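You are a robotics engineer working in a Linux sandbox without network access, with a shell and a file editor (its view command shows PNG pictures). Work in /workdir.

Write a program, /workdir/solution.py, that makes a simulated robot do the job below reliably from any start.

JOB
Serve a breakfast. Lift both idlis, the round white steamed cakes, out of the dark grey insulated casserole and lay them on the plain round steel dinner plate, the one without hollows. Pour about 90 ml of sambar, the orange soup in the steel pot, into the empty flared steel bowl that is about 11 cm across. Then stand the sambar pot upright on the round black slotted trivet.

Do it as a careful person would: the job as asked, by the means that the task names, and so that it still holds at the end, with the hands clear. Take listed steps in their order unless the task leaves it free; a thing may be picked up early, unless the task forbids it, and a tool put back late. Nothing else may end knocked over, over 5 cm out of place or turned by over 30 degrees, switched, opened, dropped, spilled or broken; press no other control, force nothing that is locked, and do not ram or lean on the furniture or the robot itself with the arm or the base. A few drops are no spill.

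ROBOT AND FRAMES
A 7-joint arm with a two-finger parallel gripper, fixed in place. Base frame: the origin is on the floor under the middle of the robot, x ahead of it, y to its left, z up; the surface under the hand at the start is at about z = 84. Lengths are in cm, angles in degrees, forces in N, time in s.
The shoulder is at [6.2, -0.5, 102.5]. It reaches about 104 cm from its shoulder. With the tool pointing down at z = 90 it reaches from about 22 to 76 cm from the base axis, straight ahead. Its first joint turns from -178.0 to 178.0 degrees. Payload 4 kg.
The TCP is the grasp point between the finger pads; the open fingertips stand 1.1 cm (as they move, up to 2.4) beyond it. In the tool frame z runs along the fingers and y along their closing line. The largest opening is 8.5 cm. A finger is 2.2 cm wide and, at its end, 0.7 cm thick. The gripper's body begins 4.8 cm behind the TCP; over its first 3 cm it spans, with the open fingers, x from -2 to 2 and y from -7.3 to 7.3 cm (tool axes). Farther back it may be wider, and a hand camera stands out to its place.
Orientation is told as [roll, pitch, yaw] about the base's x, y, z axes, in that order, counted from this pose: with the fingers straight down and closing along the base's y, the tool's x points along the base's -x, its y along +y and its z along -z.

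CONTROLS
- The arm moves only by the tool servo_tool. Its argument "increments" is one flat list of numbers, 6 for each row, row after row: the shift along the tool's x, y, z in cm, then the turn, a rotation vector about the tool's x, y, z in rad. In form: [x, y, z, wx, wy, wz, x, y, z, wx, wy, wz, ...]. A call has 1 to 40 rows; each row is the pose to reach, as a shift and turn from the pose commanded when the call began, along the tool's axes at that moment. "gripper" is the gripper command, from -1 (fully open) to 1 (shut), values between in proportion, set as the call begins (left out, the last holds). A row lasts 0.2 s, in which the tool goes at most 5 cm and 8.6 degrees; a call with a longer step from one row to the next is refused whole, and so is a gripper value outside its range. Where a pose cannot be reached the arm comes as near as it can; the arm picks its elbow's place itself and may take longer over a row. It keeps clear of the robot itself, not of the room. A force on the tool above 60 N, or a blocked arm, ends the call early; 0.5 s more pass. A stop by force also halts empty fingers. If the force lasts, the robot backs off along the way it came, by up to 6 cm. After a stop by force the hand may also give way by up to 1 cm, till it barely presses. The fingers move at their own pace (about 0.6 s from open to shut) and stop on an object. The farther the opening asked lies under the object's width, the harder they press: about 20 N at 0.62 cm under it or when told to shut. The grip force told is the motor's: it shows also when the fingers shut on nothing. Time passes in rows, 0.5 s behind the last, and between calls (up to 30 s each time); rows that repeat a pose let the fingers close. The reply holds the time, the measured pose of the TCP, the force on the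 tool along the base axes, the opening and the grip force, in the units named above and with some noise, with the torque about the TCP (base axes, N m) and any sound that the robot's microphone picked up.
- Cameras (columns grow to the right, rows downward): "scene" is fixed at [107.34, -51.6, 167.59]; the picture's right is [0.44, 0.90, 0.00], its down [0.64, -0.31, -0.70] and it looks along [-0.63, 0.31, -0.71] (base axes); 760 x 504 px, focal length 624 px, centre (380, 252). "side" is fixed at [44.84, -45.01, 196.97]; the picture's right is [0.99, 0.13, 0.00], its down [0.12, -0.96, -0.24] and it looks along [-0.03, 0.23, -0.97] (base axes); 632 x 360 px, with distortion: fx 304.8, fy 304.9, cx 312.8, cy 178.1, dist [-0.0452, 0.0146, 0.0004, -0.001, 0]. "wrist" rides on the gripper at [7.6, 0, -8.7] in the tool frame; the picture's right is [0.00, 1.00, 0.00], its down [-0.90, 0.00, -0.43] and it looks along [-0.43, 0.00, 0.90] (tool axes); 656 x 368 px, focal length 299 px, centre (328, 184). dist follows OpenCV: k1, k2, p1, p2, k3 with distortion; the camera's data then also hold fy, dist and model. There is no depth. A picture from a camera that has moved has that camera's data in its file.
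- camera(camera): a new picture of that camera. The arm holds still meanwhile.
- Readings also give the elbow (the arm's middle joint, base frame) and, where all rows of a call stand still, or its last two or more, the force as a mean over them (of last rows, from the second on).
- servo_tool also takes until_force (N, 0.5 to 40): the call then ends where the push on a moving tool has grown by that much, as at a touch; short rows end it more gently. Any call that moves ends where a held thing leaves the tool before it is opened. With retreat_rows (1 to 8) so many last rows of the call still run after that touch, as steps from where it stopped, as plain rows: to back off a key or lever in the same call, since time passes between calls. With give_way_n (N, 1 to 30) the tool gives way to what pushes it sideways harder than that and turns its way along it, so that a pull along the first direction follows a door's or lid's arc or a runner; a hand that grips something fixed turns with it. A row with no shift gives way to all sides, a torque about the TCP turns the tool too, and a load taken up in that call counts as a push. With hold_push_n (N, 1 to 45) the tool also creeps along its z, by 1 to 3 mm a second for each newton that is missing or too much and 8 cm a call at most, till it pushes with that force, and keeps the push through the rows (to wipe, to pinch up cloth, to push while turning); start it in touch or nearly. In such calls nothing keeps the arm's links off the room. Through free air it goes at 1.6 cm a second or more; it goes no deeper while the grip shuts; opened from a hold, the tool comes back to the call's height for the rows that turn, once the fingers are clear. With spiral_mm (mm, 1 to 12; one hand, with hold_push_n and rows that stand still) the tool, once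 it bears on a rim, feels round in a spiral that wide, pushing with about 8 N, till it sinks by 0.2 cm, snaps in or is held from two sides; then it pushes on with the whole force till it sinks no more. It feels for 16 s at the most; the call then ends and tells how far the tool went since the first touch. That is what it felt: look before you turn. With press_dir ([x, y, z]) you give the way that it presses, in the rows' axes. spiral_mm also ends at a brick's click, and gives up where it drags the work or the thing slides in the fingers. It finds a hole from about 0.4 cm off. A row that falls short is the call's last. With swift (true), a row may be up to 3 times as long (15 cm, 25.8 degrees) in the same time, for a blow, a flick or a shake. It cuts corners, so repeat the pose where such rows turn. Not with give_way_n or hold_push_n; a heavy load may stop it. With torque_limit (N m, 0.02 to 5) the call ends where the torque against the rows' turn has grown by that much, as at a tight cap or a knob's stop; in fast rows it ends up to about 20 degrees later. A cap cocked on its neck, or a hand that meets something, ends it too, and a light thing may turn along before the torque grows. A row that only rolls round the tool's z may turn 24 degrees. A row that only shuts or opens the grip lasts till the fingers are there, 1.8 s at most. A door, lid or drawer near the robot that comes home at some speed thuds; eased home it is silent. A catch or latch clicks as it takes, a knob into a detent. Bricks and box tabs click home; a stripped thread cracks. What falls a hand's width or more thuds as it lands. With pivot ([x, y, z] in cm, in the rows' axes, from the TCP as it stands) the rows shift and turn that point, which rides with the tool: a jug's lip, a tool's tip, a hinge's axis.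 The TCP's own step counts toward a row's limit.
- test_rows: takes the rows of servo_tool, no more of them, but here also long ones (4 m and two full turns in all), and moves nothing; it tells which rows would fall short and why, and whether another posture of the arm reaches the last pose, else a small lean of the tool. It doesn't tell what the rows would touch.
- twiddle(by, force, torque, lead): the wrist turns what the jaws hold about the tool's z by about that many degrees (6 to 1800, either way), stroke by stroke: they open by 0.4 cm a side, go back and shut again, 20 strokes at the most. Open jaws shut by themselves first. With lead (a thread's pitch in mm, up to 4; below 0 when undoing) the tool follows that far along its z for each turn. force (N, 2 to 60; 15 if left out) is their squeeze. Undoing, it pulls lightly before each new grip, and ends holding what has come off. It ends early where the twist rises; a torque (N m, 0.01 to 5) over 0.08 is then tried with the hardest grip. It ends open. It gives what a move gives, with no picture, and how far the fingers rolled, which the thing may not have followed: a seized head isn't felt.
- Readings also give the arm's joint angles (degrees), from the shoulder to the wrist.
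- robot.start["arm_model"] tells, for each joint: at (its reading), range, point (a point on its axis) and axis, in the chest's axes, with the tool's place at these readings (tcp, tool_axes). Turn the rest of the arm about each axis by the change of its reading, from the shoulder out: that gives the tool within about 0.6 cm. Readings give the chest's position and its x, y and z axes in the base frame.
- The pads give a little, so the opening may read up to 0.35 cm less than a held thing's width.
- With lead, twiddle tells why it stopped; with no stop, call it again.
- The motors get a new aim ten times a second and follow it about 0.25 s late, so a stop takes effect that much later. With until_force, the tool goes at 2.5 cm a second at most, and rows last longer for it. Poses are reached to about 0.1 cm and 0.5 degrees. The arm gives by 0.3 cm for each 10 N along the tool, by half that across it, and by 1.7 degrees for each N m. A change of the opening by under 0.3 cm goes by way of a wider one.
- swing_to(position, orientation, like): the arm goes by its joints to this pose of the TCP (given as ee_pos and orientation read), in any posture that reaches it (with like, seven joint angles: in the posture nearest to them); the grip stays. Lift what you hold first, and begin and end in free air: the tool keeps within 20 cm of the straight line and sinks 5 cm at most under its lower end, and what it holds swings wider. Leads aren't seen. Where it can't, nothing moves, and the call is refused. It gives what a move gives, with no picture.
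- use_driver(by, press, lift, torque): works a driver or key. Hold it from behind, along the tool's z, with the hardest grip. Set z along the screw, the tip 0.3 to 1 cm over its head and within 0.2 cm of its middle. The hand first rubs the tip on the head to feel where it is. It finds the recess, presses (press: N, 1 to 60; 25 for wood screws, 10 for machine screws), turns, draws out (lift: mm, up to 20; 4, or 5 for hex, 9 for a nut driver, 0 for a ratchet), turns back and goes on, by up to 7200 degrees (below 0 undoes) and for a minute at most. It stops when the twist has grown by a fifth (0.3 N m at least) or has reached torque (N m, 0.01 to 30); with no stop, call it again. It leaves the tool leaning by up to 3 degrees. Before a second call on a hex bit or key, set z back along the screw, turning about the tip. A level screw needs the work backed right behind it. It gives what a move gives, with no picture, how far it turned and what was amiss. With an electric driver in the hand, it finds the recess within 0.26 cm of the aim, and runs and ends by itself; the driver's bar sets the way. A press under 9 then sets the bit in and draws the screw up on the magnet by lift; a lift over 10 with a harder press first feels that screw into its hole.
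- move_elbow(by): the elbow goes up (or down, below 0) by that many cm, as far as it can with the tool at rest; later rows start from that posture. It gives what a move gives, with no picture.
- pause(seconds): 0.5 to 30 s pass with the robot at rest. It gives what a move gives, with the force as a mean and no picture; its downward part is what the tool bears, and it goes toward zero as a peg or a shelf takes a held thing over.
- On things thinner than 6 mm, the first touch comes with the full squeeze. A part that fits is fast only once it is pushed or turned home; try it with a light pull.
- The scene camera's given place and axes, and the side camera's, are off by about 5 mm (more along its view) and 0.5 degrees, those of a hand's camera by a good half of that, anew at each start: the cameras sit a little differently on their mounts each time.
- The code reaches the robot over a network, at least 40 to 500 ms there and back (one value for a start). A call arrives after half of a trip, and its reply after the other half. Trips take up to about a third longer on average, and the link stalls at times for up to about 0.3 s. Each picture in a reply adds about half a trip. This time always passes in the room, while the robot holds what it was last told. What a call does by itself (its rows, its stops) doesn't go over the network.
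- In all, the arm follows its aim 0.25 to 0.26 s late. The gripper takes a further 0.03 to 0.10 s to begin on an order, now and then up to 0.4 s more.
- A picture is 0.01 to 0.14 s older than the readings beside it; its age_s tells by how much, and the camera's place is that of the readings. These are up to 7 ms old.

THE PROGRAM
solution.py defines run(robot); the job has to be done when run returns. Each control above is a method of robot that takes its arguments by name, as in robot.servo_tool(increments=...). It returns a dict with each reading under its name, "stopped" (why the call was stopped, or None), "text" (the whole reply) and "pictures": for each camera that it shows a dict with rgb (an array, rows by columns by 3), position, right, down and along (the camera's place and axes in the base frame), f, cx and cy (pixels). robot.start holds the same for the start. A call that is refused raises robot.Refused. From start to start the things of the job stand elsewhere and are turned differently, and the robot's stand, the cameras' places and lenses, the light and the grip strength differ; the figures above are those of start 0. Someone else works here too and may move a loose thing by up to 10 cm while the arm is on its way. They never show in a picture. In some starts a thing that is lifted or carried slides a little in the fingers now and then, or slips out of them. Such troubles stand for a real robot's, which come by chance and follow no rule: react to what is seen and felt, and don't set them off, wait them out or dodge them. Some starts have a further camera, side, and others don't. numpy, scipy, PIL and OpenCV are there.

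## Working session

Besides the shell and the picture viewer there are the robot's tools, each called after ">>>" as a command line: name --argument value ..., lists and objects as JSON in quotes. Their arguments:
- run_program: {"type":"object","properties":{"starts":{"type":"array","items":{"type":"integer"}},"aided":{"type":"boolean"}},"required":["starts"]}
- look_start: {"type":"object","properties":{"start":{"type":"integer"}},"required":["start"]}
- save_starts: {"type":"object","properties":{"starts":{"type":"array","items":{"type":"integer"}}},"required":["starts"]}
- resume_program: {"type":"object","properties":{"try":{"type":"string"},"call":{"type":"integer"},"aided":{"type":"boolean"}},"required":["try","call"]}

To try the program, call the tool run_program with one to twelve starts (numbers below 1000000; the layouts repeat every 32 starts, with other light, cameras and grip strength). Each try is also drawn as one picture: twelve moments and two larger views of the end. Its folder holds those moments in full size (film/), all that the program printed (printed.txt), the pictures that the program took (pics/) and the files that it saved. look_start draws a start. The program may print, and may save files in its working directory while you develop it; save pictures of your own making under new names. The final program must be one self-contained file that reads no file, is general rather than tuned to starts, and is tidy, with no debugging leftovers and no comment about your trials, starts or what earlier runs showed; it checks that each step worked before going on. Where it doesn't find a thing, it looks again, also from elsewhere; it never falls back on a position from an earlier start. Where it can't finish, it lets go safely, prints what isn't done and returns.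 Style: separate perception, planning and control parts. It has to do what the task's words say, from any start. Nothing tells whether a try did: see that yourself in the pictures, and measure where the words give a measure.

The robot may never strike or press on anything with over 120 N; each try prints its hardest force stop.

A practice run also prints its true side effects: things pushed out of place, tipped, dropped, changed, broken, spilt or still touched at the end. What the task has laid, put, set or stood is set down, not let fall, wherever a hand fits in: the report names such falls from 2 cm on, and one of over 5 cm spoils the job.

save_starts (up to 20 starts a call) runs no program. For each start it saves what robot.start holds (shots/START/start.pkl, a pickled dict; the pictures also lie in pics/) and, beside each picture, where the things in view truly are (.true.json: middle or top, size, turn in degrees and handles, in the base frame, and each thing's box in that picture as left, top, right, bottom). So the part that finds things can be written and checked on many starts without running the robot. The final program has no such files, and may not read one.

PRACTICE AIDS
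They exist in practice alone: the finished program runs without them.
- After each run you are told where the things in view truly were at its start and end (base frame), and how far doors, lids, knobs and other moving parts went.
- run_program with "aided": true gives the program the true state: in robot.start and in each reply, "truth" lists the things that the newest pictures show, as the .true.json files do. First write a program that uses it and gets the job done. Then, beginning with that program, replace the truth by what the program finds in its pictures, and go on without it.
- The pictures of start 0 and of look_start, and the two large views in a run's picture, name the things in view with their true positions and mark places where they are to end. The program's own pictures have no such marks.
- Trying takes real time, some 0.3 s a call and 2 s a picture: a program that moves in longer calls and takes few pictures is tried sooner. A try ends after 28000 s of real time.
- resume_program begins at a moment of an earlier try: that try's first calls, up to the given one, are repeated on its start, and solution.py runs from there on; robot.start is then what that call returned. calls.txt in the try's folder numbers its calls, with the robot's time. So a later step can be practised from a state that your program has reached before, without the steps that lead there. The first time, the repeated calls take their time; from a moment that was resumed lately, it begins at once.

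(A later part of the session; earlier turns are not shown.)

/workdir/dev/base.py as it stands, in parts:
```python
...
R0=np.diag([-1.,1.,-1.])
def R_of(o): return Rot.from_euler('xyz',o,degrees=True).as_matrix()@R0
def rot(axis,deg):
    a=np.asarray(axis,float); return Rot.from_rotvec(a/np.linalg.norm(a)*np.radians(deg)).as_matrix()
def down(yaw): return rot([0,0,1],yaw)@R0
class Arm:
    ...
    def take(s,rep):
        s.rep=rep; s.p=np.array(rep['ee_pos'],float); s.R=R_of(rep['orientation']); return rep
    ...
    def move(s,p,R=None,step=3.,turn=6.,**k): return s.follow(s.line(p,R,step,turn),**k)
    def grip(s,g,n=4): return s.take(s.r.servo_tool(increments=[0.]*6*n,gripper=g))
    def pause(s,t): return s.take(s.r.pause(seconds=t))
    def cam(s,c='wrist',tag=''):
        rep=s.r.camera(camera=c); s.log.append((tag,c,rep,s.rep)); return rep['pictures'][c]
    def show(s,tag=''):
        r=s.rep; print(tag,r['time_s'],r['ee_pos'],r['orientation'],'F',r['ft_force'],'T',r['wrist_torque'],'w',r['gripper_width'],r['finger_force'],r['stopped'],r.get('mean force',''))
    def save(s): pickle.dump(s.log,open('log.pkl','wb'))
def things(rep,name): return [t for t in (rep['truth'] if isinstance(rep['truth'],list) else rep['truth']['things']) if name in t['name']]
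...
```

>>> run_program --starts '[0]' --aided true

```text
start 0: the program ran to its end; ended at 132 s after 38 calls; force stops 0; side effects: none; picture: runs/004_start0/film.png
truly, at the start (base frame, cm): idli middle [70.9, -24.6, 86.5]; steel plate top [41.4, -58.0, 84.1], turned 86.0 degrees; idli middle [70.7, -33.5, 86.5]; sambar pot middle [49.9, 4.3, 89.4], turned 94.0 degrees; flared coffee bowl middle [51.5, 31.7, 86.7], turned 25.0 degrees; trivet top [37.1, -19.6, 85.8], turned 5.0 degrees
truly, at the end (base frame, cm): idli middle [70.9, -24.6, 86.5]; steel plate top [41.4, -58.0, 84.1], turned 86.0 degrees; idli middle [70.7, -33.5, 86.5]; sambar pot middle [49.9, 4.3, 89.4], turned 94.0 degrees; flared coffee bowl middle [51.5, 31.7, 86.7], turned 25.0 degrees; trivet top [37.1, -19.6, 85.8], turned 5.0 degrees; insulated casserole middle [70.7, -29.1, 89.5], turned -90.0 degrees; small idli plate middle [74.6, -2.1, 86.2], turned -90.0 degrees; trivet middle [37.1, -19.6, 84.9], turned 5.0 degrees; large idli plate middle [96.1, -11.1, 86.2], turned -90.0 degrees
193   4.3        104.70519075]
pot obl 111.5 [44.64, 4.28, 105.9] [0.1, -8.0, 0.0] F [-0.7, -0.2, 0.3] T [-0.02, 0.0, 0.02] w 8.52 0.1 None 
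[ 44.66063016   4.3        105.8699695 ]
bowl top 118.0 [53.53, 31.67, 97.82] [-0.1, 20.4, 0.1] F [-0.4, -0.1, 0.6] T [0.01, -0.02, 0.0] w 8.52 0.1 None 
[53.6067936 31.7       97.9025815]
bowl obl 123.3 [49.75, 31.85, 98.74] [0.1, -5.5, -0.1] F [1.1, -0.1, 0.4] T [0.03, -0.01, 0.03] w 8.52 0.1 None 
[49.8925473  31.7        98.76179178]
cas 130.6 [62.27, -13.61, 109.38] [0.0, 4.0, -0.1] F [0.2, 0.4, -0.2] T [0.0, 0.01, -0.02] w 8.52 0.1 None 
[ 66.30842445 -29.         110.32251164]
{'stopped': None, 'text': 'would fall short: row 1 (row 1: joint 6, 7 at its end (1 is at the shoulder); short by 28.6 cm and 3.0 degrees; no clear posture reaches the last pose from here; it does with the tool turned by [0.0, -30.0, 0.0] degrees about the base axes)', 'would fall short': 'row 1 (row 1: joint 6, 7 at its end (1 is at the shoulder); short by 28.6 cm and 3.0 degrees; no clear posture reaches the last pose from here; it does with the tool turned by [0.0, -30.0, 0.0] degrees about the base axes)', 'truth': [{'name': 'idli', 'centre': [70.9, -24.6, 86.5], 'corners': [[74.4, -24.6, 86.4], [70.7, -20.9, 86.4], [67.0, -24.6, 86.2], [70.7, -28.3, 86.3]], 'top_z': 87.8}, {'name': 'steel plate', 'top': [41.4, -58.0, 84.1], 'size': [14.5, 14.5], 'yaw': 86.0}, {'name': 'idli', 'centre': [70.7, -33.5, 86.5], 'corners': [[74.0, -33.7, 86.4], [70.6, -30.0, 86.5], [67.3, -33.7, 86.2], [70.6, -37.4, 86.1]], 'top_z': 87.7}, {'name': 'sambar pot', 'centre': [49.9, 4.3, 89.4], 'size': [19.4, 19.4, 10.9], 'yaw': 94.0, 'tilt': 0, 'foot_top_z': [84.0, 94.9]}, {'name': 'flared coffee bowl', 'centre': [51.5, 31.7, 86.7], 'size': [11.2, 11.2, 5.5], 'yaw': 25.0, 'tilt': 0, 'foot_top_z': [84.0, 89.5]}, {'name': 'trivet', 'top': [37.1, -19.6, 85.8], 'size': [12.2, 12.2], 'yaw': 5.0}, {'name': 'insulated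 casserole', 'centre': [70.7, -29.1, 89.5], 'size': [28.7, 28.7, 11.0], 'yaw': -90.0, 'tilt': 0, 'foot_top_z': [84.0, 95.0]}, {'name': 'small idli plate', 'centre': [74.6, -2.1, 86.2], 'size': [22.1, 22.1, 4.4], 'yaw': -90.0, 'tilt': 0, 'foot_top_z': [84.0, 88.3]}, {'name': 'trivet', 'centre': [37.1, -19.6, 84.9], 'size': [18.0, 18.0, 1.8], 'yaw': 5.0, 'tilt': 0, 'foot_top_z': [84.0, 85.8]}, {'name': 'large idli plate', 'centre': [96.1, -11.1, 86.2], 'size': [23.5, 23.5, 4.4], 'yaw': -90.0, 'tilt': 0, 'foot_top_z': [84.0, 88.3]}], 'pictures': {}}
taken
```

```bash
cd /workdir; head -17 runs/004_start0/printed.txt | cut -c1-150; ls runs/004_start0/pics; cat > dev/tile.py <<'E'
import sys,cv2,numpy as np
def tile(files,out,cols=2,scale=1.0):
    ims=[cv2.imread(f) if isinstance(f,str) else f for f in files]
    h=max(i.shape[0] for i in ims); w=max(i.shape[1] for i in ims)
    ims=[cv2.copyMakeBorder(i,0,h-i.shape[0],0,w-i.shape[1],0) for i in ims]
    ims+=[np.zeros_like(ims[0])]*(-len(ims)%cols)
    m=np.vstack([np.hstack(ims[r:r+cols]) for r in range(0,len(ims),cols)])
    if scale!=1: m=cv2.resize(m,None,fx=scale,fy=scale,interpolation=cv2.INTER_AREA if scale<1 else cv2.INTER_CUBIC)
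    cv2.imwrite(out,m,[1,90] if out.endswith('jpg') else [])
if __name__=='__main__':
    tile(sys.argv[3:],'/workdir/dev/t.jpg',int(sys.argv[1]),float(sys.argv[2]))
E
python3 dev/tile.py 2 1 $(ls runs/004_start0/pics/*wrist.png | tail -5)
```

```text
0.5 [-0.05, 0.17, -0.17] [0.0, 0.0, -0.01] 0.79
0.5 [-0.1, -0.01, -0.08] [-0.02, 0.02, -0.02] 0.87
0.5 [0.06, -0.11, -0.04] [0.0, 0.01, -0.01] 0.74
0.5 [-0.21, 0.15, 0.12] [0.01, -0.02, -0.02] 0.85
2 [0.07, -0.09, 0.04] [-0.01, 0.0, -0.03] 1.66
2 [-0.09, 0.04, -0.21] [0.02, 0.06, 0.0] 1.36
2 [-0.11, -0.14, -0.02] [0.02, 0.0, 0.0] 2.21
2 [0.01, -0.07, -0.12] [-0.03, -0.02, 0.01] 1.36
5 [0.03, 0.09, 0.08] [-0.02, 0.02, 0.01] 3.37
5 [0.08, -0.03, 0.01] [-0.01, -0.05, 0.02] 3.27
5 [0.07, 0.15, -0.01] [0.0, 0.0, -0.01] 2.97
5 [0.01, -0.01, 0.02] [0.0, 0.0, 0.0] 3.77
15 [0.0, -0.03, 0.04] [0.03, 0.04, -0.02] 7.25
15 [-0.01, -0.01, -0.03] [0.0, 0.01, -0.05] 8.53
15 [-0.03, -0.04, 0.02] [0.02, 0.0, -0.04] 7.38
15 [0.04, 0.0, 0.01] [0.04, 0.0, -0.01] 7.83
pot top 106.6 [51.11, 4.22, 104.69] [-0.5, 18.9, 0.0] F [-0.8, 0.3, 0.2] T [-0.02, 0.01, 0.0] w 8.52 0.1 None 
000_scene.json
000_scene.png
000_side.json
000_side.png
000_wrist.json
000_wrist.png
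031_wrist.json
031_wrist.png
036_wrist.json
036_wrist.png
041_wrist.json
041_wrist.png
045_wrist.json
045_wrist.png
050_wrist.json
050_wrist.png
```

View /workdir/dev/t.jpg

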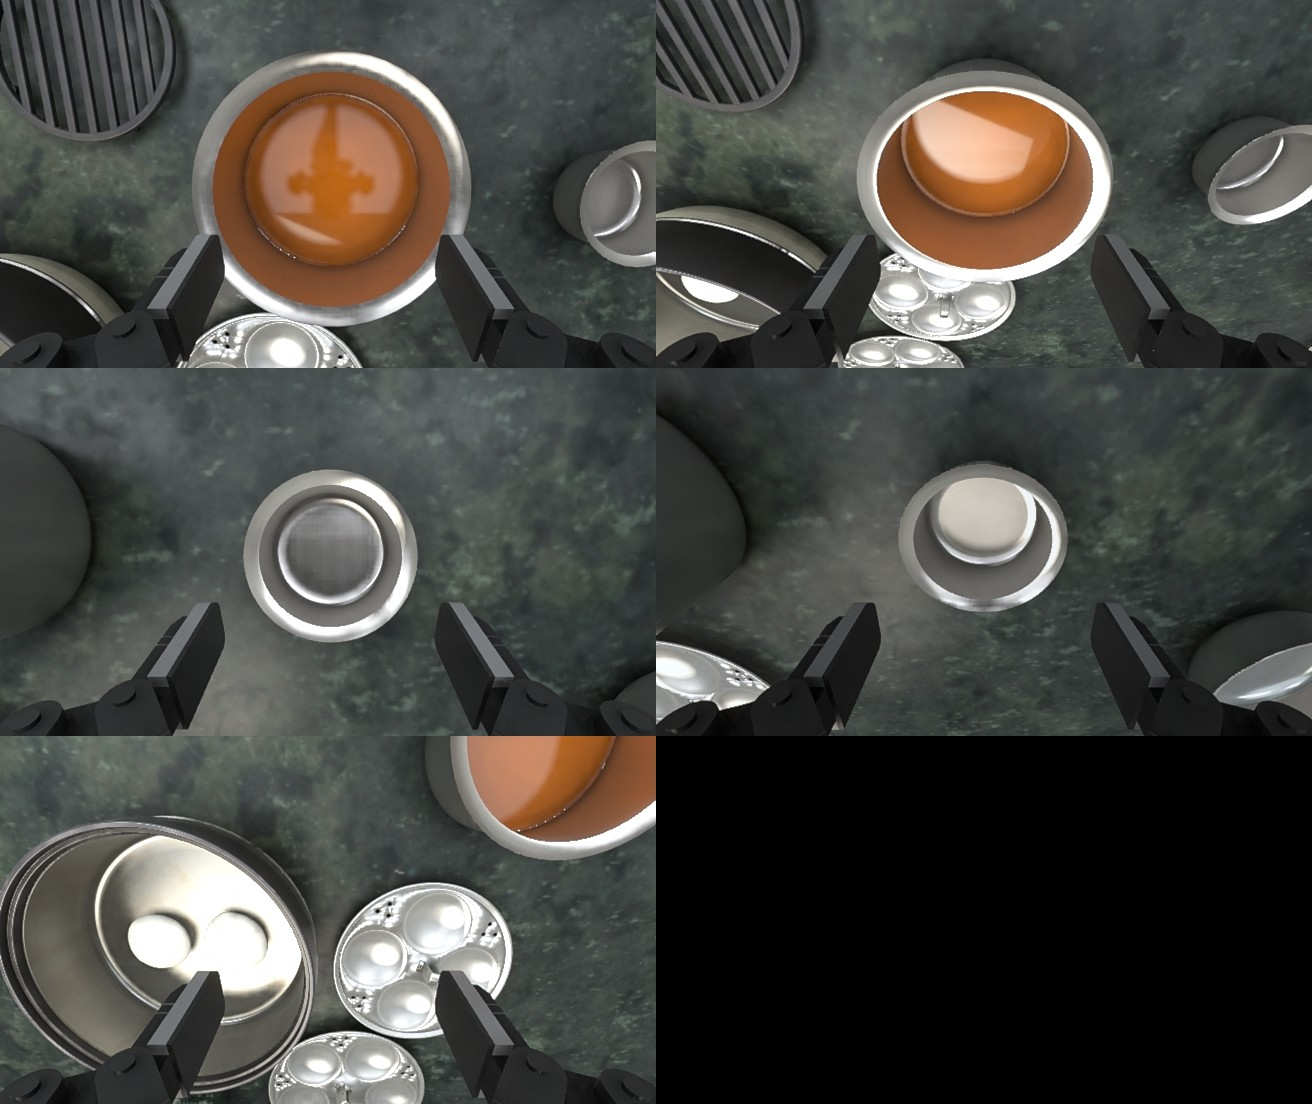

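```bash
cd /workdir; cat > dev/kin.py <<'E'
import numpy as np
from scipy.spatial.transform import Rotation as Rot
def axrot(a,t):
    x,y,z=a; K=np.array([[0,-z,y],[z,0,-x],[-y,x,0]]); return np.eye(3)+np.sin(t)*K+(1-np.cos(t))*K@K
class Kin:
    def __init__(s,start):
        m=start['arm_model']; C=np.array(start['chest axes']).T; o=np.array(start['chest position'])
        s.at=np.array(m['at']); s.lim=np.array(m['range']); s.pt=np.array(m['point'])@C.T+o
        s.ax=np.array(m['axis'])@C.T; s.ax/=np.linalg.norm(s.ax,axis=1)[:,None]
        s.tcp=C@m['tcp']+o; s.R=Rot.from_matrix(C@np.array(m['tool_axes']).T).as_matrix()
    def fk(s,q):
        R=np.eye(3); t=np.zeros(3); P=[];A=[]
        for i in range(7):
            P.append(R@s.pt[i]+t); A.append(R@s.ax[i])
            Ri=axrot(s.ax[i],np.radians(q[i]-s.at[i])); t=t+R@(s.pt[i]-Ri@s.pt[i]); R=R@Ri
        return R@s.tcp+t,R@s.R,np.array(P),np.array(A)
    def ik(s,p,R,q,it=60,margin=3):
        q=np.array(q,float)
        for _ in range(it):
            x,Rx,P,A=s.fk(q); e=np.r_[p-x,30*Rot.from_matrix(R@Rx.T).as_rotvec()]
            if np.linalg.norm(e)<0.02: break
            J=np.vstack([np.cross(A,x-P).T,30*A.T])
            dq=np.degrees(J.T@np.linalg.solve(J@J.T+1.0*np.eye(6),e))
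            dq*=min(1,15/np.abs(dq).max()); q=np.clip(q+dq,s.lim[:,0]+margin,s.lim[:,1]-margin)
        return q,np.linalg.norm(e)
E
cat > dev/a1.py <<'E'
import sys; sys.path.insert(0,'/workdir/dev')
from base import *; from kin import *
for i in range(32):
    s=pickle.load(open(f'shots/{i}/start.pkl','rb')); print(i,s['joint angles'],s['elbow'])
s=pickle.load(open(f'shots/0/start.pkl','rb')); k=Kin(s)
for tag,c,rep,r in pickle.load(open('runs/004_start0/log.pkl','rb')):
    p,R,P,A=k.fk(r['joint angles']); print(tag,r['joint angles'],(p-r['ee_pos']).round(2),np.degrees(Rot.from_matrix(R@R_of(r['orientation']).T).as_rotvec()).round(2),(P[3]-r['elbow']).round(2))
    c=rep['pictures']['wrist']; Rt=R_of(r['orientation']); print('   ',(Rt.T@(c['position']-np.array(r['ee_pos']))).round(2),(Rt.T@c['along']).round(3),(Rt.T@c['right']).round(3))
p,R,P,A=k.fk(np.zeros(7)); print(p,R.round(2),P.round(2),A.round(2))
for y in (-24.6,-29.6,-33.5,-38.5):
  for lean in range(0,30,2):
    p=np.array([70.7,y,86.6]); az=np.degrees(np.arctan2(y,64.7)); R=rot([0,0,1],az)@rot([0,1,0],-lean)@down(180)
    q,e=k.ik(p,R,[az,40,0,60,0,70,0],200)
    if e<0.05: print(y,lean,q.round(0)); break
E
python3 dev/a1.py
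cat > dev/a2.py <<'E'
import sys; sys.path.insert(0,'/workdir/dev')
from base import *
import matplotlib
E
python3 -c "import matplotlib; print(matplotlib.__version__)"; python3 -c "import mujoco" ; python3 -c "import numba"; python3 -c "import skimage"
```

```text
0 [19.5, 1.9, -10.8, 80.2, 0.4, 97.9, 149.8] [7.42, -0.21, 144.72]
1 [21.4, 15.0, -16.6, 79.2, 4.2, 86.4, 142.2] [16.16, 3.38, 143.31]
2 [120.5, -20.7, 74.9, 81.7, 20.5, 103.1, 138.2] [14.05, -11.67, 142.1]
3 [-48.7, 2.7, 0.0, 89.1, 0.0, 88.2, -131.3] [6.92, -1.99, 144.41]
4 [125.5, -39.8, 77.2, 81.2, 40.3, 104.9, 140.2] [22.22, -21.02, 135.39]
5 [-44.0, 25.0, -77.5, 79.0, 24.5, 94.7, 149.9] [18.14, -13.0, 140.77]
6 [112.9, -32.3, 67.1, 90.1, 30.2, 101.9, 137.4] [15.27, -19.83, 138.41]
7 [-7.5, 10.3, 27.4, 80.9, -4.7, 90.0, -145.5] [13.5, -1.78, 143.88]
8 [-0.1, 1.5, 26.0, 74.7, -0.7, 103.8, -154.0] [7.41, -0.75, 144.41]
9 [105.6, -26.3, 71.4, 91.5, 25.0, 96.7, 147.0] [11.82, -17.11, 140.7]
10 [-20.3, 13.6, 25.8, 76.7, -5.9, 90.9, -134.7] [15.6, -4.31, 143.38]
11 [-45.9, 4.9, 26.4, 78.7, -2.2, 96.8, -108.1] [8.21, -3.13, 144.39]
12 [-32.5, 18.5, 17.7, 69.8, -5.5, 92.6, -130.9] [16.96, -7.93, 142.11]
13 [-54.8, 3.4, 1.1, 88.6, -0.1, 88.1, -124.1] [6.98, -2.28, 144.37]
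14 [106.3, -25.3, 70.9, 77.9, 25.4, 109.0, 151.5] [11.9, -16.66, 140.83]
15 [-8.5, 14.1, -41.0, 74.6, 9.2, 94.6, 149.1] [15.58, -2.05, 143.52]
16 [-5.0, 1.9, 27.9, 74.7, -0.9, 103.6, -147.4] [7.69, -0.62, 144.43]
17 [117.0, -22.3, 73.7, 87.7, 21.6, 98.2, 138.7] [13.76, -12.93, 141.45]
18 [-6.6, 16.2, -40.4, 77.3, 10.4, 90.2, 147.4] [16.88, -1.94, 143.11]
19 [113.8, -29.3, 67.7, 81.5, 28.5, 108.1, 140.6] [14.69, -18.13, 139.55]
20 [30.7, 2.3, -1.8, 76.1, 0.1, 101.6, 147.4] [7.7, 0.19, 144.78]
21 [-34.3, 3.4, 23.4, 78.7, -1.4, 98.1, -122.5] [7.9, -2.22, 144.7]
22 [-54.5, 3.4, 2.3, 86.6, -0.1, 90.0, -123.2] [6.95, -2.71, 144.53]
23 [-21.6, 13.3, 20.6, 72.7, -4.7, 94.8, -138.7] [15.26, -4.18, 143.32]
24 [108.5, -25.7, 70.8, 85.7, 24.7, 102.1, 145.9] [12.47, -16.59, 140.67]
25 [-37.1, 14.2, 11.3, 67.7, -2.8, 98.3, -132.3] [14.19, -6.81, 143.26]
26 [-5.8, 10.4, 25.4, 85.2, -4.5, 85.4, -148.9] [13.81, -1.73, 143.83]
27 [-24.9, 3.6, 32.3, 75.7, -2.0, 101.2, -123.2] [8.44, -1.63, 144.44]
28 [-3.1, 1.6, 27.3, 75.7, -0.8, 102.8, -149.8] [7.27, -0.46, 144.48]
29 [-19.3, 1.0, 9.1, 83.5, -0.2, 95.5, -151.7] [6.62, -0.82, 144.45]
30 [-124.3, -25.1, -72.9, 77.3, -25.4, 108.7, -135.6] [15.62, 15.88, 140.4]
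31 [107.2, -23.5, 72.5, 76.6, 23.8, 109.2, 152.1] [11.66, -15.28, 141.24]
pot top [1.0, 35.2, -7.1, 60.5, 2.2, 103.4, 172.7] [ 0.01 -0.04 -0.  ] [-0.    0.06 -0.06] [ 0.27 -0.21  0.22]
    [ 7.62  0.1  -8.74] [-0.431  0.     0.902] [-0.001  1.    -0.001]
pot obl [5.1, 5.7, -1.9, 98.7, 1.2, 67.7, 172.6] [-0.01 -0.05 -0.01] [-0.05  0.03 -0.06] [-0.1   0.04  0.02]
    [ 7.6   0.09 -8.72] [-0.431 -0.001  0.902] [-0.     1.     0.001]
bowl top [23.1, 57.8, -22.3, 31.4, 6.7, 109.4, 143.2] [ 0.05 -0.04 -0.03] [ 0.05  0.04 -0.08] [ 0.11  0.01 -0.01]
    [ 7.63  0.   -8.7 ] [-0.431  0.     0.902] [-0.001  1.    -0.001]
bowl obl [30.6, 31.7, -12.4, 75.4, 10.7, 69.6, 135.6] [ 0.02 -0.01  0.01] [-0.03  0.01  0.04] [ 0.05 -0.08 -0.07]
    [ 7.63  0.05 -8.71] [-0.43  -0.     0.903] [-0.001  1.    -0.   ]
cas [-26.7, 54.4, -73.0, 29.6, 57.2, 117.0, 175.5] [-0.03 -0.05 -0.06] [ 0.    0.13 -0.12] [-0.22  0.09  0.16]
    [ 7.62  0.08 -8.66] [-0.43  -0.001  0.903] [-0.001  1.     0.001]
[6.00695925e+00 1.23058615e-01 2.06948355e+02] [[-1. -0. -0.]
 [ 0. -1.  0.]
 [-0.  0.  1.]] [[ 6.0100e+00 -1.0000e-02  8.9640e+01]
 [ 6.0100e+00 -5.5000e-01  1.0248e+02]
 [ 6.0100e+00 -1.1900e+00  1.2352e+02]
 [ 6.0100e+00 -5.4000e-01  1.4456e+02]
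 [ 6.0000e+00  9.0000e-02  1.6540e+02]
 [ 6.0100e+00  1.1000e-01  1.7600e+02]
 [ 6.0100e+00  1.2000e-01  1.9275e+02]] [[ 0.  0.  1.]
 [ 0.  1.  0.]
 [ 0.  0. -1.]
 [ 0.  1.  0.]
 [ 0.  0. -1.]
 [ 0.  1. -0.]
 [ 0. -0. -1.]]
-24.6 0 [-21.  64.   1.  31.  -1.  84.   0.]
-29.6 0 [-25.  71.   1.  17.  -1.  92.   0.]
-33.5 2 [-27.  74.   1.   9.  -1.  95.   0.]
-38.5 8 [-31.  70.   1.  19.  -1.  83.   0.]Traceback (most recent call last):
  File "<string>", line 1, in <module>
    import matplotlib; print(matplotlib.__version__)
    ^^^^^^^^^^^^^^^^^
ModuleNotFoundError: No module named 'matplotlib'
Traceback (most recent call last):
  File "<string>", line 1, in <module>
    import numba
ModuleNotFoundError: No module named 'numba'
Traceback (most recent call last):
  File "<string>", line 1, in <module>
    import skimage
ModuleNotFoundError: No module named 'skimage'
```

```bash
cd /workdir; cat > dev/vis.py <<'E'
import numpy as np, cv2
from scipy.ndimage import map_coordinates
from scipy.optimize import least_squares
def project(c,P):
    d=np.asarray(P,float)-c['position']; z=d@c['along']; x=d@c['right']/z; y=d@c['down']/z
    if 'dist' in c:
        k1,k2,p1,p2,k3=c['dist']; r2=x*x+y*y; g=1+r2*(k1+r2*(k2+r2*k3))
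        x,y=x*g+2*p1*x*y+p2*(r2+2*x*x),y*g+p1*(r2+2*y*y)+2*p2*x*y
    return np.stack([c['cx']-.5+c['f']*x,c['cy']-.5+c.get('fy',c['f'])*y],-1)
def ring(x,y,z,r,n=180):
    t=np.arange(n)*2*np.pi/n; return np.stack([x+r*np.cos(t),y+r*np.sin(t),z+0*t],-1)
def edges(c,x,y,z,r,w=3.,n=180):
    uv=project(c,ring(x,y,z,r,n)); tg=np.roll(uv,-1,0)-np.roll(uv,1,0); nr=np.stack([tg[:,1],-tg[:,0]],-1); nr/=np.linalg.norm(nr,axis=1)[:,None]
    s=np.arange(-w-.5,w+.51,.25); q=uv[:,None]+s[None,:,None]*nr[:,None]
    im=cv2.GaussianBlur(c['rgb'].astype(np.float32),(0,0),.6)
    v=np.stack([map_coordinates(im[...,k],[q[...,1],q[...,0]],order=1,cval=np.nan) for k in range(3)],-1)
    g=np.linalg.norm(v[:,4:]-v[:,:-4],axis=-1); ok=np.isfinite(g).all(1); g=np.nan_to_num(g); j=g.argmax(1)
    ok&=(j>0)&(j<g.shape[1]-1)&(g.max(1)>6)
    return uv+s[2:-2][j][:,None]*nr,nr,ok
def fit(cs,p0,free=(0,1,2,3),ws=(4,2.5,1.5)):
    p=np.array(p0,float); free=list(free)
    for w in ws:
        E=[edges(c,*p,w) for c in cs]
        def res(v):
            q=p.copy(); q[free]=v
            return np.concatenate([((project(c,ring(*q))-e)*n).sum(1)[ok] for c,(e,n,ok) in zip(cs,E)])
        r=least_squares(res,p[free],loss='cauchy',f_scale=.5); p[free]=r.x
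    return p.round(2),round(float(np.median(np.abs(r.fun))),2),len(r.fun)
def draw(c,circs,s=2):
    im=cv2.resize(c['rgb'][:,:,::-1],None,fx=s,fy=s,interpolation=cv2.INTER_CUBIC)
    for p in circs:
        for u in project(c,ring(*p,90)): cv2.circle(im,tuple(np.round((u+.5)*s-.5).astype(int).tolist()),1,(0,255,0),-1)
    return im
E
cat > dev/a2.py <<'E'
import sys; sys.path.insert(0,'/workdir/dev')
from base import *; from vis import *; from tile import tile
L={t:rep['pictures']['wrist'] for t,c,rep,r in pickle.load(open('runs/004_start0/log.pkl','rb'))}
cs=[L['pot top'],L['pot obl']]; out=[]
C=[]
for z,r in ((94.8,9.7),(94.5,8.2),(87.2,7.9)):
    f=fit(cs,[50,4.5,z,r],ws=(6,4,2.5,1.5)); print('pot',f); C.append(f[0])
out+=[draw(c,C)[40:700,350:1000] for c in cs]
cs=[L['bowl top'],L['bowl obl']];C=[]
for z,r in ((89.5,5.6),(89.1,4.6),(84.6,4.2)):
    f=fit(cs,[51.6,31.9,z,r],ws=(6,4,2.5,1.5)); print('bowl',f); C.append(f[0])
out+=[draw(c,C)[140:600,350:1000] for c in cs]
tile(out,'dev/t.jpg',2)
E
python3 dev/a2.py
```

```text
pot (array([49.98,  4.46, 94.67,  9.8 ]), 0.25, 316)
pot (array([49.98,  4.45, 94.26,  8.47]), 0.25, 358)
pot (array([50.01,  4.52, 86.19,  8.54]), 0.27, 299)
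bowl (array([51.57, 31.84, 89.18,  5.69]), 0.25, 354)
bowl (array([51.56, 31.83, 88.8 ,  4.76]), 0.25, 348)
bowl (array([51.57, 31.88, 84.6 ,  4.26]), 0.34, 321)
```

View /workdir/dev/t.jpg

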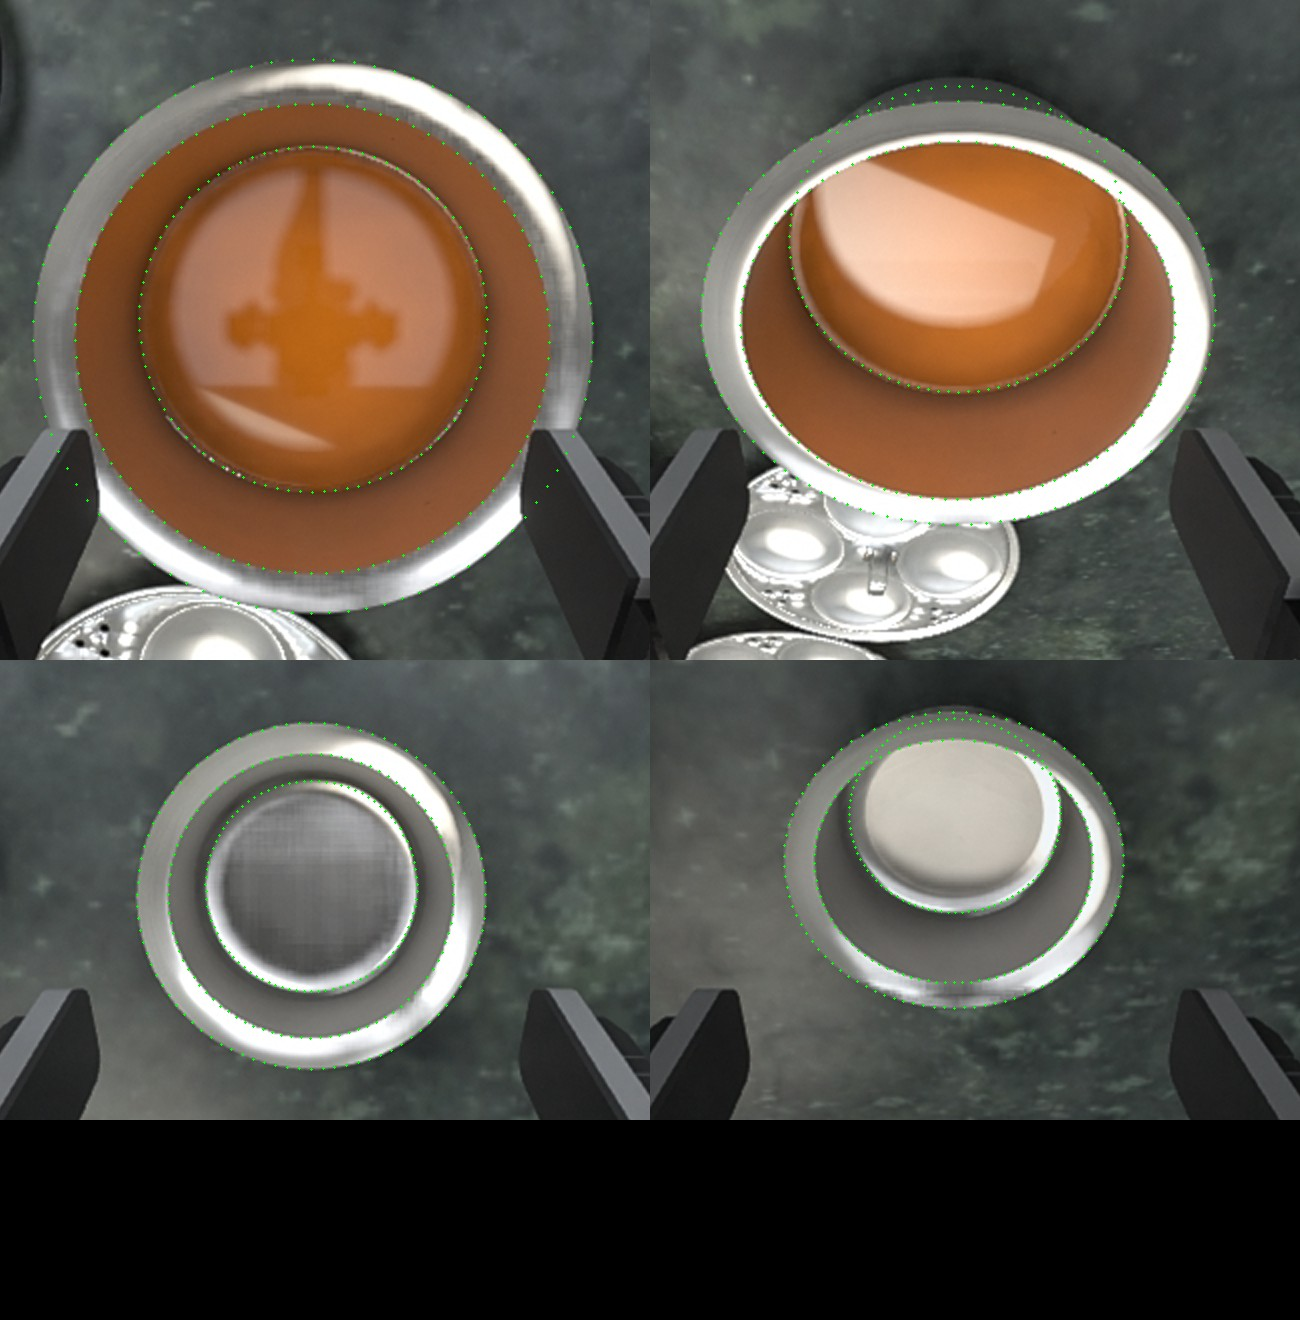

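```bash
cd /workdir; cat >> dev/base.py <<'E'
from kin import Kin
def ori(R): return [float(v) for v in Rot.from_matrix(R@R0.T).as_euler('xyz',degrees=True)]
def azim(p): return np.degrees(np.arctan2(p[1],p[0]-6))
def swing(a,p,R,q7=0):
    k=Kin(a.r.start); q,e=k.ik(np.array(p,float),R,[azim(p),20,0,80,0,80,q7],200)
    a.take(a.r.swing_to(position=[float(v) for v in p],orientation=ori(R),like=[float(v) for v in q])); print('swing',q.round(0),e,a.rep['joint angles'])
def pot_t(a):
    t=things(a.rep,'sambar')
    return {k:v for k,v in t[0].items() if k not in('name',)} if t else None
E
cat > solution.py <<'E'
import sys,os
sys.path.insert(0,'/workdir/dev')
from base import *
def run(robot):
    a=Arm(robot)
    pot=np.array(things(robot.start,'sambar')[0]['centre'])
    a.move([a.p[0],a.p[1],120])
    R=down(180)
    swing(a,[pot[0],pot[1]-9,115],R)
    for depth in (0.5,2.0,3.2):
        a.cam('scene')
        pot=np.array(things(a.rep,'sambar')[0]['centre'])
        g=np.array([pot[0],pot[1]-9.0,94.9-depth])
        a.move(g+[0,0,6],R,gripper=0.0); a.move(g,step=1,until_force=8); a.show('at')
        a.grip(1,6); a.show('shut'); print(pot_t(a))
        a.cam('wrist')
        a.move(a.p+[0,0,2],step=.4); a.show('up2'); print(pot_t(a))
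        a.move(a.p+[0,0,5],step=.5); a.pause(2); a.show('up7'); print(pot_t(a))
        a.cam('wrist'); a.cam('scene')
        a.move(g,step=.5); a.show('down'); print(pot_t(a))
        a.grip(0,5); a.move(a.p+[0,0,8])
    a.save()
E
```

```text
(no output)
```

>>> run_program --starts '[22]' --aided true

```text
start 22: the program ran to its end; ended at 71 s after 41 calls; force stops 0; side effects: none; picture: runs/005_start22/film.png
truly, at the start (base frame, cm): idli middle [65.9, -24.6, 86.5]; steel plate top [33.9, -53.4, 84.1], turned 102.0 degrees; idli middle [65.7, -33.5, 86.5]; sambar pot middle [37.5, 2.4, 89.4], turned -99.0 degrees; flared coffee bowl middle [53.5, 26.5, 86.7], turned -165.0 degrees; trivet top [36.0, -19.0, 85.8], turned -90.0 degrees; trivet middle [36.0, -19.0, 84.9], turned -90.0 degrees; steel plate middle [33.9, -53.4, 85.1], turned 102.0 degrees
truly, at the end (base frame, cm): idli middle [65.9, -24.6, 86.5]; steel plate top [33.9, -53.4, 84.1], turned 102.0 degrees; idli middle [65.7, -33.5, 86.5]; sambar pot middle [38.7, 0.3, 89.4], turned -105.0 degrees; flared coffee bowl middle [53.5, 26.5, 86.7], turned -165.0 degrees; trivet top [36.0, -19.0, 85.8], turned -90.0 degrees; trivet middle [36.0, -19.0, 84.9], turned -90.0 degrees; small idli plate middle [69.6, -2.1, 86.2], turned -90.0 degrees; insulated casserole middle [65.7, -29.1, 89.5], turned -90.0 degrees
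79.9] F [0.5, -0.5, -6.3] T [-0.37, 0.01, 0.01] w 1.05 27.6 None [-0.14, -0.24, -6.83]
{'centre': [37.8, -1.6, 92.5], 'size': [19.4, 19.4, 10.9], 'yaw': -105.0, 'tilt': 30, 'foot_top_z': [82.4, 102.5]}
down 26.3 [37.68, -6.53, 94.65] [-1.2, 0.3, 179.9] F [-0.1, -2.6, 3.4] T [0.55, -0.2, 0.0] w 1.39 27.7 None 
{'centre': [38.7, 2.1, 89.4], 'size': [19.4, 19.4, 10.9], 'yaw': -105.0, 'tilt': 0, 'foot_top_z': [84.0, 94.9]}
at 34.5 [38.7, -6.82, 92.94] [0.1, -0.1, 179.8] F [-0.1, -0.5, 0.2] T [-0.03, -0.03, -0.01] w 4.25 0.0 None 
shut 36.7 [38.76, -6.58, 92.92] [-1.4, -0.1, -179.9] F [-0.3, 3.8, 0.2] T [0.87, -0.04, -0.01] w 1.3 23.7 None [0.21, 2.74, 0.4]
{'centre': [38.7, 1.8, 89.5], 'size': [19.4, 19.4, 10.9], 'yaw': -105.0, 'tilt': 0, 'foot_top_z': [84.0, 95.0]}
up2 38.3 [38.71, -6.84, 94.99] [0.4, -0.2, -180.0] F [0.2, 1.6, -5.7] T [-0.12, 0.03, -0.05] w 1.21 25.2 None 
{'centre': [38.7, 0.9, 90.3], 'size': [19.4, 19.4, 10.9], 'yaw': -105.0, 'tilt': 8, 'foot_top_z': [83.3, 97.3]}
up7 43.8 [38.69, -6.93, 99.9] [0.2, 0.1, -179.9] F [-0.1, 0.1, -9.3] T [-0.65, -0.04, -0.02] w 1.09 28.4 None [0.02, 0.01, -9.08]
{'centre': [38.7, -0.1, 93.9], 'size': [19.4, 19.4, 10.9], 'yaw': -105.0, 'tilt': 17, 'foot_top_z': [85.3, 102.5]}
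down 47.5 [38.72, -6.85, 93.16] [-1.3, 0.0, -179.9] F [1.2, -2.7, -1.7] T [0.16, 0.05, 0.02] w 1.27 24.3 None 
{'centre': [38.7, 1.5, 89.6], 'size': [19.4, 19.4, 10.9], 'yaw': -105.0, 'tilt': 1, 'foot_top_z': [83.9, 95.3]}
at 55.5 [38.65, -7.62, 91.7] [0.0, -0.2, -180.0] F [-0.4, 0.0, -1.1] T [0.0, 0.0, 0.0] w 4.29 0.1 None 
shut 57.7 [38.64, -7.39, 91.76] [-1.6, -0.2, -179.8] F [-0.4, 3.4, 0.8] T [0.89, -0.04, 0.13] w 1.25 24.5 None [-0.71, 2.98, 1.58]
{'centre': [38.7, 1.0, 89.4], 'size': [19.4, 19.4, 10.9], 'yaw': -105.0, 'tilt': 0, 'foot_top_z': [84.0, 94.9]}
up2 59.4 [38.68, -7.52, 93.58] [0.1, -0.3, -180.0] F [0.6, 1.4, -5.4] T [-0.03, 0.06, 0.01] w 1.14 25.2 None 
{'centre': [38.7, 0.4, 90.2], 'size': [19.4, 19.4, 10.9], 'yaw': -105.0, 'tilt': 7, 'foot_top_z': [83.4, 97.0]}
up7 64.5 [38.72, -7.56, 98.68] [0.2, 0.0, -179.8] F [0.2, 0.3, -10.0] T [-0.67, 0.03, 0.01] w 0.99 25.5 None [-0.04, -0.1, -9.21]
{'centre': [38.8, -0.1, 94.6], 'size': [19.4, 19.4, 10.9], 'yaw': -105.0, 'tilt': 12, 'foot_top_z': [86.8, 102.4]}
down 68.0 [38.65, -7.87, 91.96] [-1.9, 0.0, 179.9] F [0.3, -2.1, 0.8] T [0.47, 0.01, -0.06] w 1.19 24.0 None 
{'centre': [38.7, 0.5, 89.5], 'size': [19.4, 19.4, 10.9], 'yaw': -105.0, 'tilt': 1, 'foot_top_z': [83.9, 95.1]}
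```

```bash
cd /workdir; head -8 runs/005_start22/printed.txt | cut -c1-200; cat > dev/a3.py <<'E'
import sys; sys.path.insert(0,'/workdir/dev')
from base import *; from vis import *; from tile import tile
L=pickle.load(open(sys.argv[1]+'/log.pkl','rb')); out=[]
W=[rep['pictures'][c]['rgb'][:,:,::-1] for t,c,rep,r in L if c=='wrist']
S=[(rep['pictures'][c],r) for t,c,rep,r in L if c=='scene']
for i in range(3):
    c,r=S[2*i+1]; u=project(c,r['ee_pos']).astype(int)
    out+=[W[2*i],W[2*i+1],cv2.resize(c['rgb'][max(0,u[1]-50):u[1]+72,u[0]-70:u[0]+70,::-1],None,fx=3,fy=3,interpolation=2)]
tile(out,'dev/t.jpg',3,.8)
E
python3 dev/a3.py runs/005_start22
```

```text
swing [-14.   1.  -2.  86.   0.  93.  12.] 0.0012323311088658603 [-31.1, 1.7, -19.8, 85.8, 0.7, 92.7, 11.5]
at 13.3 [37.34, -6.57, 94.43] [0.1, 0.0, 179.6] F [0.5, -0.1, 0.2] T [0.0, 0.0, -0.04] w 4.33 0.0 None 
shut 15.5 [37.43, -6.54, 94.44] [-1.4, 0.0, -179.9] F [-1.1, 1.8, 0.6] T [0.62, -0.09, 0.13] w 1.39 28.1 None [-0.62, 1.41, 0.75]
{'centre': [38.4, 2.1, 89.4], 'size': [19.4, 19.4, 10.9], 'yaw': -105.0, 'tilt': 0, 'foot_top_z': [84.0, 94.9]}
up2 17.4 [37.33, -6.56, 96.52] [-0.2, 0.0, 179.9] F [-0.6, 0.6, -4.1] T [0.02, 0.07, 0.0] w 1.32 28.2 None 
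{'centre': [38.3, 1.3, 90.3], 'size': [19.4, 19.4, 10.9], 'yaw': -105.0, 'tilt': 8, 'foot_top_z': [83.4, 97.3]}
up7 22.5 [37.38, -6.66, 101.49] [0.4, 0.0, 179.9] F [0.5, -0.5, -6.3] T [-0.37, 0.01, 0.01] w 1.05 27.6 None [-0.14, -0.24, -6.83]
{'centre': [37.8, -1.6, 92.5], 'size': [19.4, 19.4, 10.9], 'yaw': -105.0, 'tilt': 30, 'foot_top_z': [82.4, 102.5]}
```

View /workdir/dev/t.jpg

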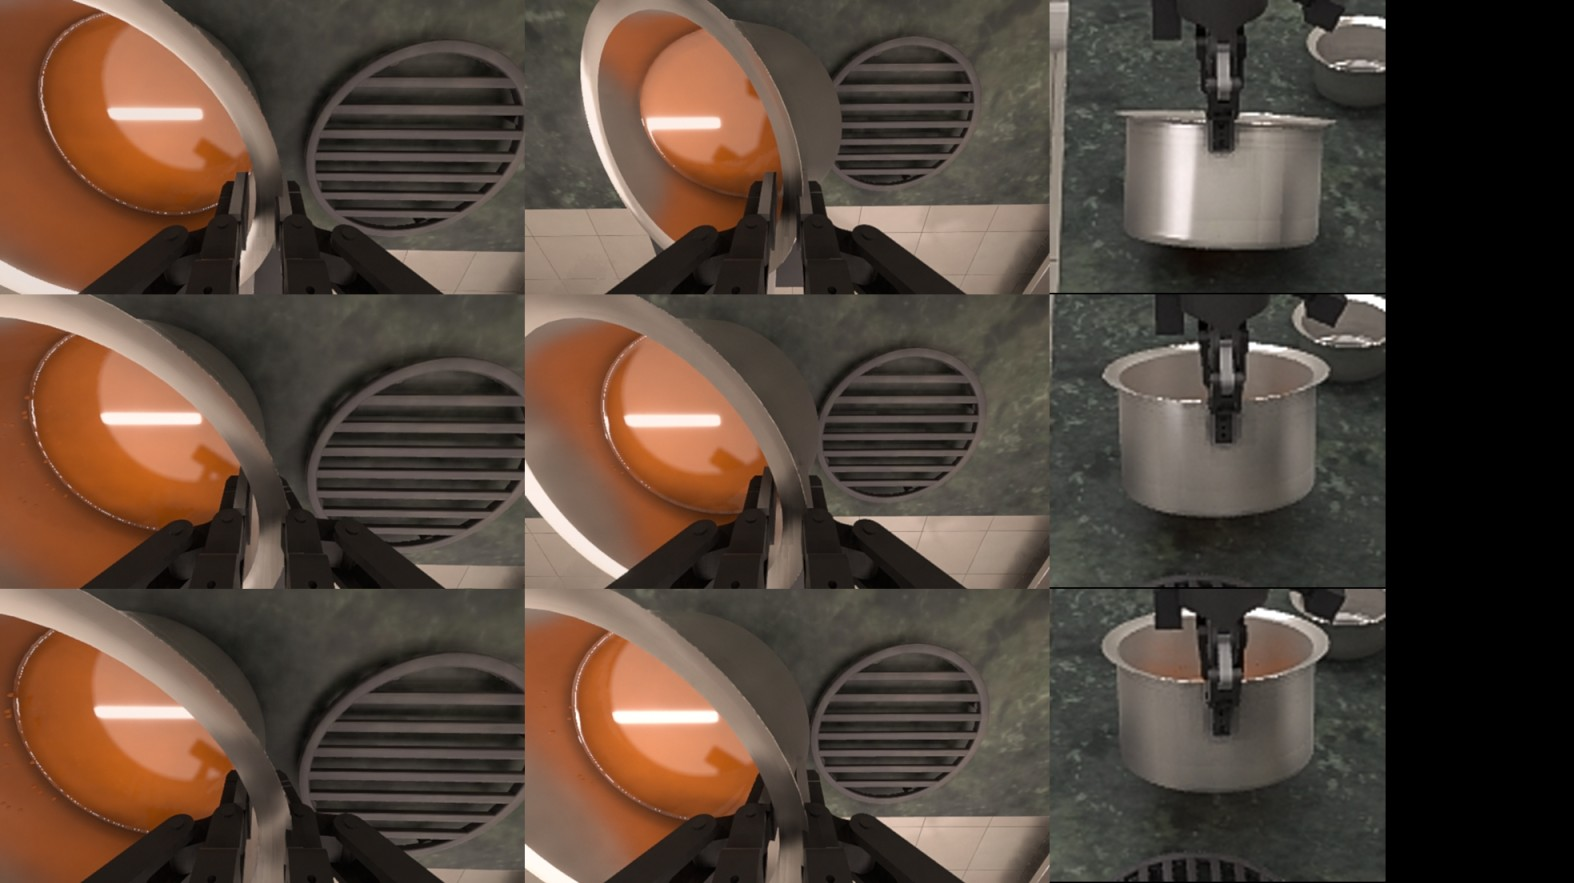

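```bash
cd /workdir; cat > solution.py <<'E'
import sys,os
sys.path.insert(0,'/workdir/dev')
from base import *
def run(robot):
    a=Arm(robot)
    pot=np.array(things(robot.start,'sambar')[0]['centre'])
    a.move([a.p[0],a.p[1],120])
    swing(a,[pot[0],pot[1]-9,115],down(180))
    d=np.array([0,1.,0]); ax=np.cross([0,0,1],d)
    for depth,lean in ((3.2,12),(4.0,12),(2.6,17),(3.6,16)):
        a.cam('scene'); R=rot(ax,-lean)@down(180)
        pot=np.array(things(a.rep,'sambar')[0]['centre'])
        g=np.array([pot[0],pot[1],94.6])-8.9*d+depth*R[:,2]
        a.move(g-R[:,2]*8,R,gripper=0.0); a.move(g,step=1,until_force=8); a.show(f'at {depth} {lean}')
        a.grip(1,6); a.show('shut'); print(pot_t(a))
        a.move(a.p+[0,0,6],step=.5); a.pause(1); a.show('up'); print(pot_t(a))
        a.cam('wrist')
        p0=a.p.copy();R1=a.R.copy()
        if depth>2.8:
          a.move(p0+[0,0,12])
          for t in (30,25):
            a.move(a.p,rot(ax,t)@a.R,turn=2); a.pause(1); a.show('tilt'); print(pot_t(a))
          a.cam('wrist'); a.cam('scene')
          a.move(a.p,R1,turn=2); a.show('back'); print(pot_t(a))
          a.move(p0)
        a.move(g,step=.5); a.show('down'); print(pot_t(a))
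        a.grip(0,5); a.move(a.p-R[:,2]*9)
    a.save()
E
sed -i "s/return {k:v for k,v in t\[0\].items() if k not in('name',)} if t else None/return '      pot',*([t[0]['centre'],t[0]['yaw'],t[0]['tilt'],{k:v for k,v in t[0].items() if k not in('name','centre','size','yaw','tilt','foot_top_z')}] if t else [])/" dev/base.py
```

```text
(no output)
```

>>> run_program --starts '[22]' --aided true

```text
start 22: the program ran to its end; ended at 142 s after 69 calls; force stops 0; side effects: spilled 250 ml or g; something was spilt; picture: runs/006_start22/film.png
truly, at the start (base frame, cm): idli middle [65.9, -24.6, 86.5]; steel plate top [33.9, -53.4, 84.1], turned 102.0 degrees; idli middle [65.7, -33.5, 86.5]; sambar pot middle [37.5, 2.4, 89.4], turned -99.0 degrees; flared coffee bowl middle [53.5, 26.5, 86.7], turned -165.0 degrees; trivet top [36.0, -19.0, 85.8], turned -90.0 degrees; trivet middle [36.0, -19.0, 84.9], turned -90.0 degrees; steel plate middle [33.9, -53.4, 85.1], turned 102.0 degrees
truly, at the end (base frame, cm): idli middle [65.9, -24.6, 86.5]; steel plate top [33.9, -53.4, 84.1], turned 102.0 degrees; idli middle [65.7, -33.5, 86.5]; sambar pot middle [35.8, -8.3, 91.0], turned -125.0 degrees; flared coffee bowl middle [53.5, 26.5, 86.7], turned -165.0 degrees; trivet top [36.0, -19.0, 85.8], turned -90.0 degrees; trivet middle [36.0, -19.0, 84.9], turned -90.0 degrees; small idli plate middle [69.6, -2.1, 86.2], turned -90.0 degrees; insulated casserole middle [65.7, -29.1, 89.5], turned -90.0 degrees
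.03] w 0.98 26.1 None [-0.33, -0.12, -8.79]
('      pot', [38.5, 0.8, 103.9], -107.0, 28, {})
tilt 69.5 [38.5, -5.83, 108.66] [42.7, -0.4, 179.9] F [0.2, -0.4, -8.0] T [-0.39, 0.0, 0.0] w 0.98 25.3 None [-0.16, 0.2, -8.53]
('      pot', [38.5, -1.8, 101.5], -113.0, 52, {})
back 75.8 [38.53, -5.88, 108.62] [-11.5, 0.2, -179.8] F [-0.1, -0.6, -8.4] T [-0.67, -0.01, -0.02] w 0.98 25.5 None 
('      pot', [38.5, 2.3, 107.7], -105.0, 2, {})
down 80.2 [38.56, -5.66, 90.66] [-11.8, 0.2, -179.9] F [-0.1, 0.5, -7.4] T [-0.69, 0.03, 0.01] w 0.98 25.2 None 
('      pot', [38.5, 2.5, 89.8], -105.0, 2, {})
at 2.6 17 88.0 [38.65, -5.78, 92.12] [-17.0, 0.0, -179.9] F [-0.2, -0.2, -0.6] T [-0.02, -0.01, 0.04] w 4.24 0.1 None 
shut 90.9 [38.71, -5.79, 92.0] [-15.8, -0.1, -179.9] F [0.0, 0.0, -2.0] T [-0.64, 0.03, 0.01] w 1.04 25.5 None [-0.54, -0.14, -0.33]
('      pot', [38.6, 2.5, 89.9], -105.0, 4, {})
up 96.2 [38.52, -5.93, 98.02] [-17.0, 0.1, -179.8] F [-0.4, -0.2, -8.7] T [-0.7, -0.05, 0.01] w 1.04 25.0 None [-0.09, -0.02, -8.39]
('      pot', [38.4, 2.4, 96.1], -105.0, 5, {})
down 99.3 [38.68, -5.82, 92.51] [-17.3, 0.1, -179.8] F [-0.5, -0.8, 2.9] T [-0.48, 0.01, 0.02] w 1.18 24.5 None 
('      pot', [38.5, 2.6, 89.9], -105.0, 4, {})
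at 3.6 16 107.8 [38.48, -5.43, 91.15] [-16.2, 0.0, -179.9] F [0.1, -0.4, 0.2] T [0.0, 0.01, 0.0] w 4.27 0.1 None 
shut 110.8 [38.52, -5.46, 91.07] [-15.1, -0.1, -179.9] F [-0.9, 0.2, -0.4] T [-0.63, 0.08, 0.04] w 0.9 25.7 None [-0.23, 0.81, -0.13]
('      pot', [38.7, 2.8, 90.0], -105.0, 5, {})
up 115.4 [38.51, -5.58, 97.41] [-16.3, 0.1, 179.9] F [0.1, 0.3, -3.3] T [0.2, 0.03, 0.03] w 1.14 27.8 None [-0.12, 0.39, -2.22]
('      pot', [39.0, 2.7, 90.3], -105.0, 7, {})
tilt 123.0 [38.63, -5.5, 109.16] [13.9, -0.1, -180.0] F [0.3, -0.4, -6.9] T [0.08, -0.06, 0.01] w 0.34 23.8 None [-0.01, 0.25, -6.68]
('      pot', [37.6, -6.2, 96.2], -105.0, 62, {})
STOP stopped in row 13: the held thing left the tool; the commanded pose is now the measured one
tilt 127.7 [38.58, -5.49, 109.52] [35.9, 0.3, -179.9] F [0.0, -0.1, -0.2] T [0.01, -0.03, 0.01] w 0.0 21.6 None [-0.1, 0.12, 0.01]
('      pot', [35.0, -13.3, 91.2], -108.0, 0, {})
back 133.9 [38.58, -5.52, 109.56] [-16.5, 0.4, 179.7] F [-0.3, -0.5, 0.5] T [0.02, 0.0, -0.01] w 0.0 21.1 None 
('      pot', [35.0, -13.3, 91.2], -108.0, 0, {})
down 138.6 [38.49, -5.28, 91.15] [-16.5, 0.3, 179.7] F [-0.2, -0.1, 0.2] T [-0.01, 0.0, 0.02] w 0.0 21.9 None 
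('      pot', [34.6, -8.7, 91.0], -116.0, 15, {})
```

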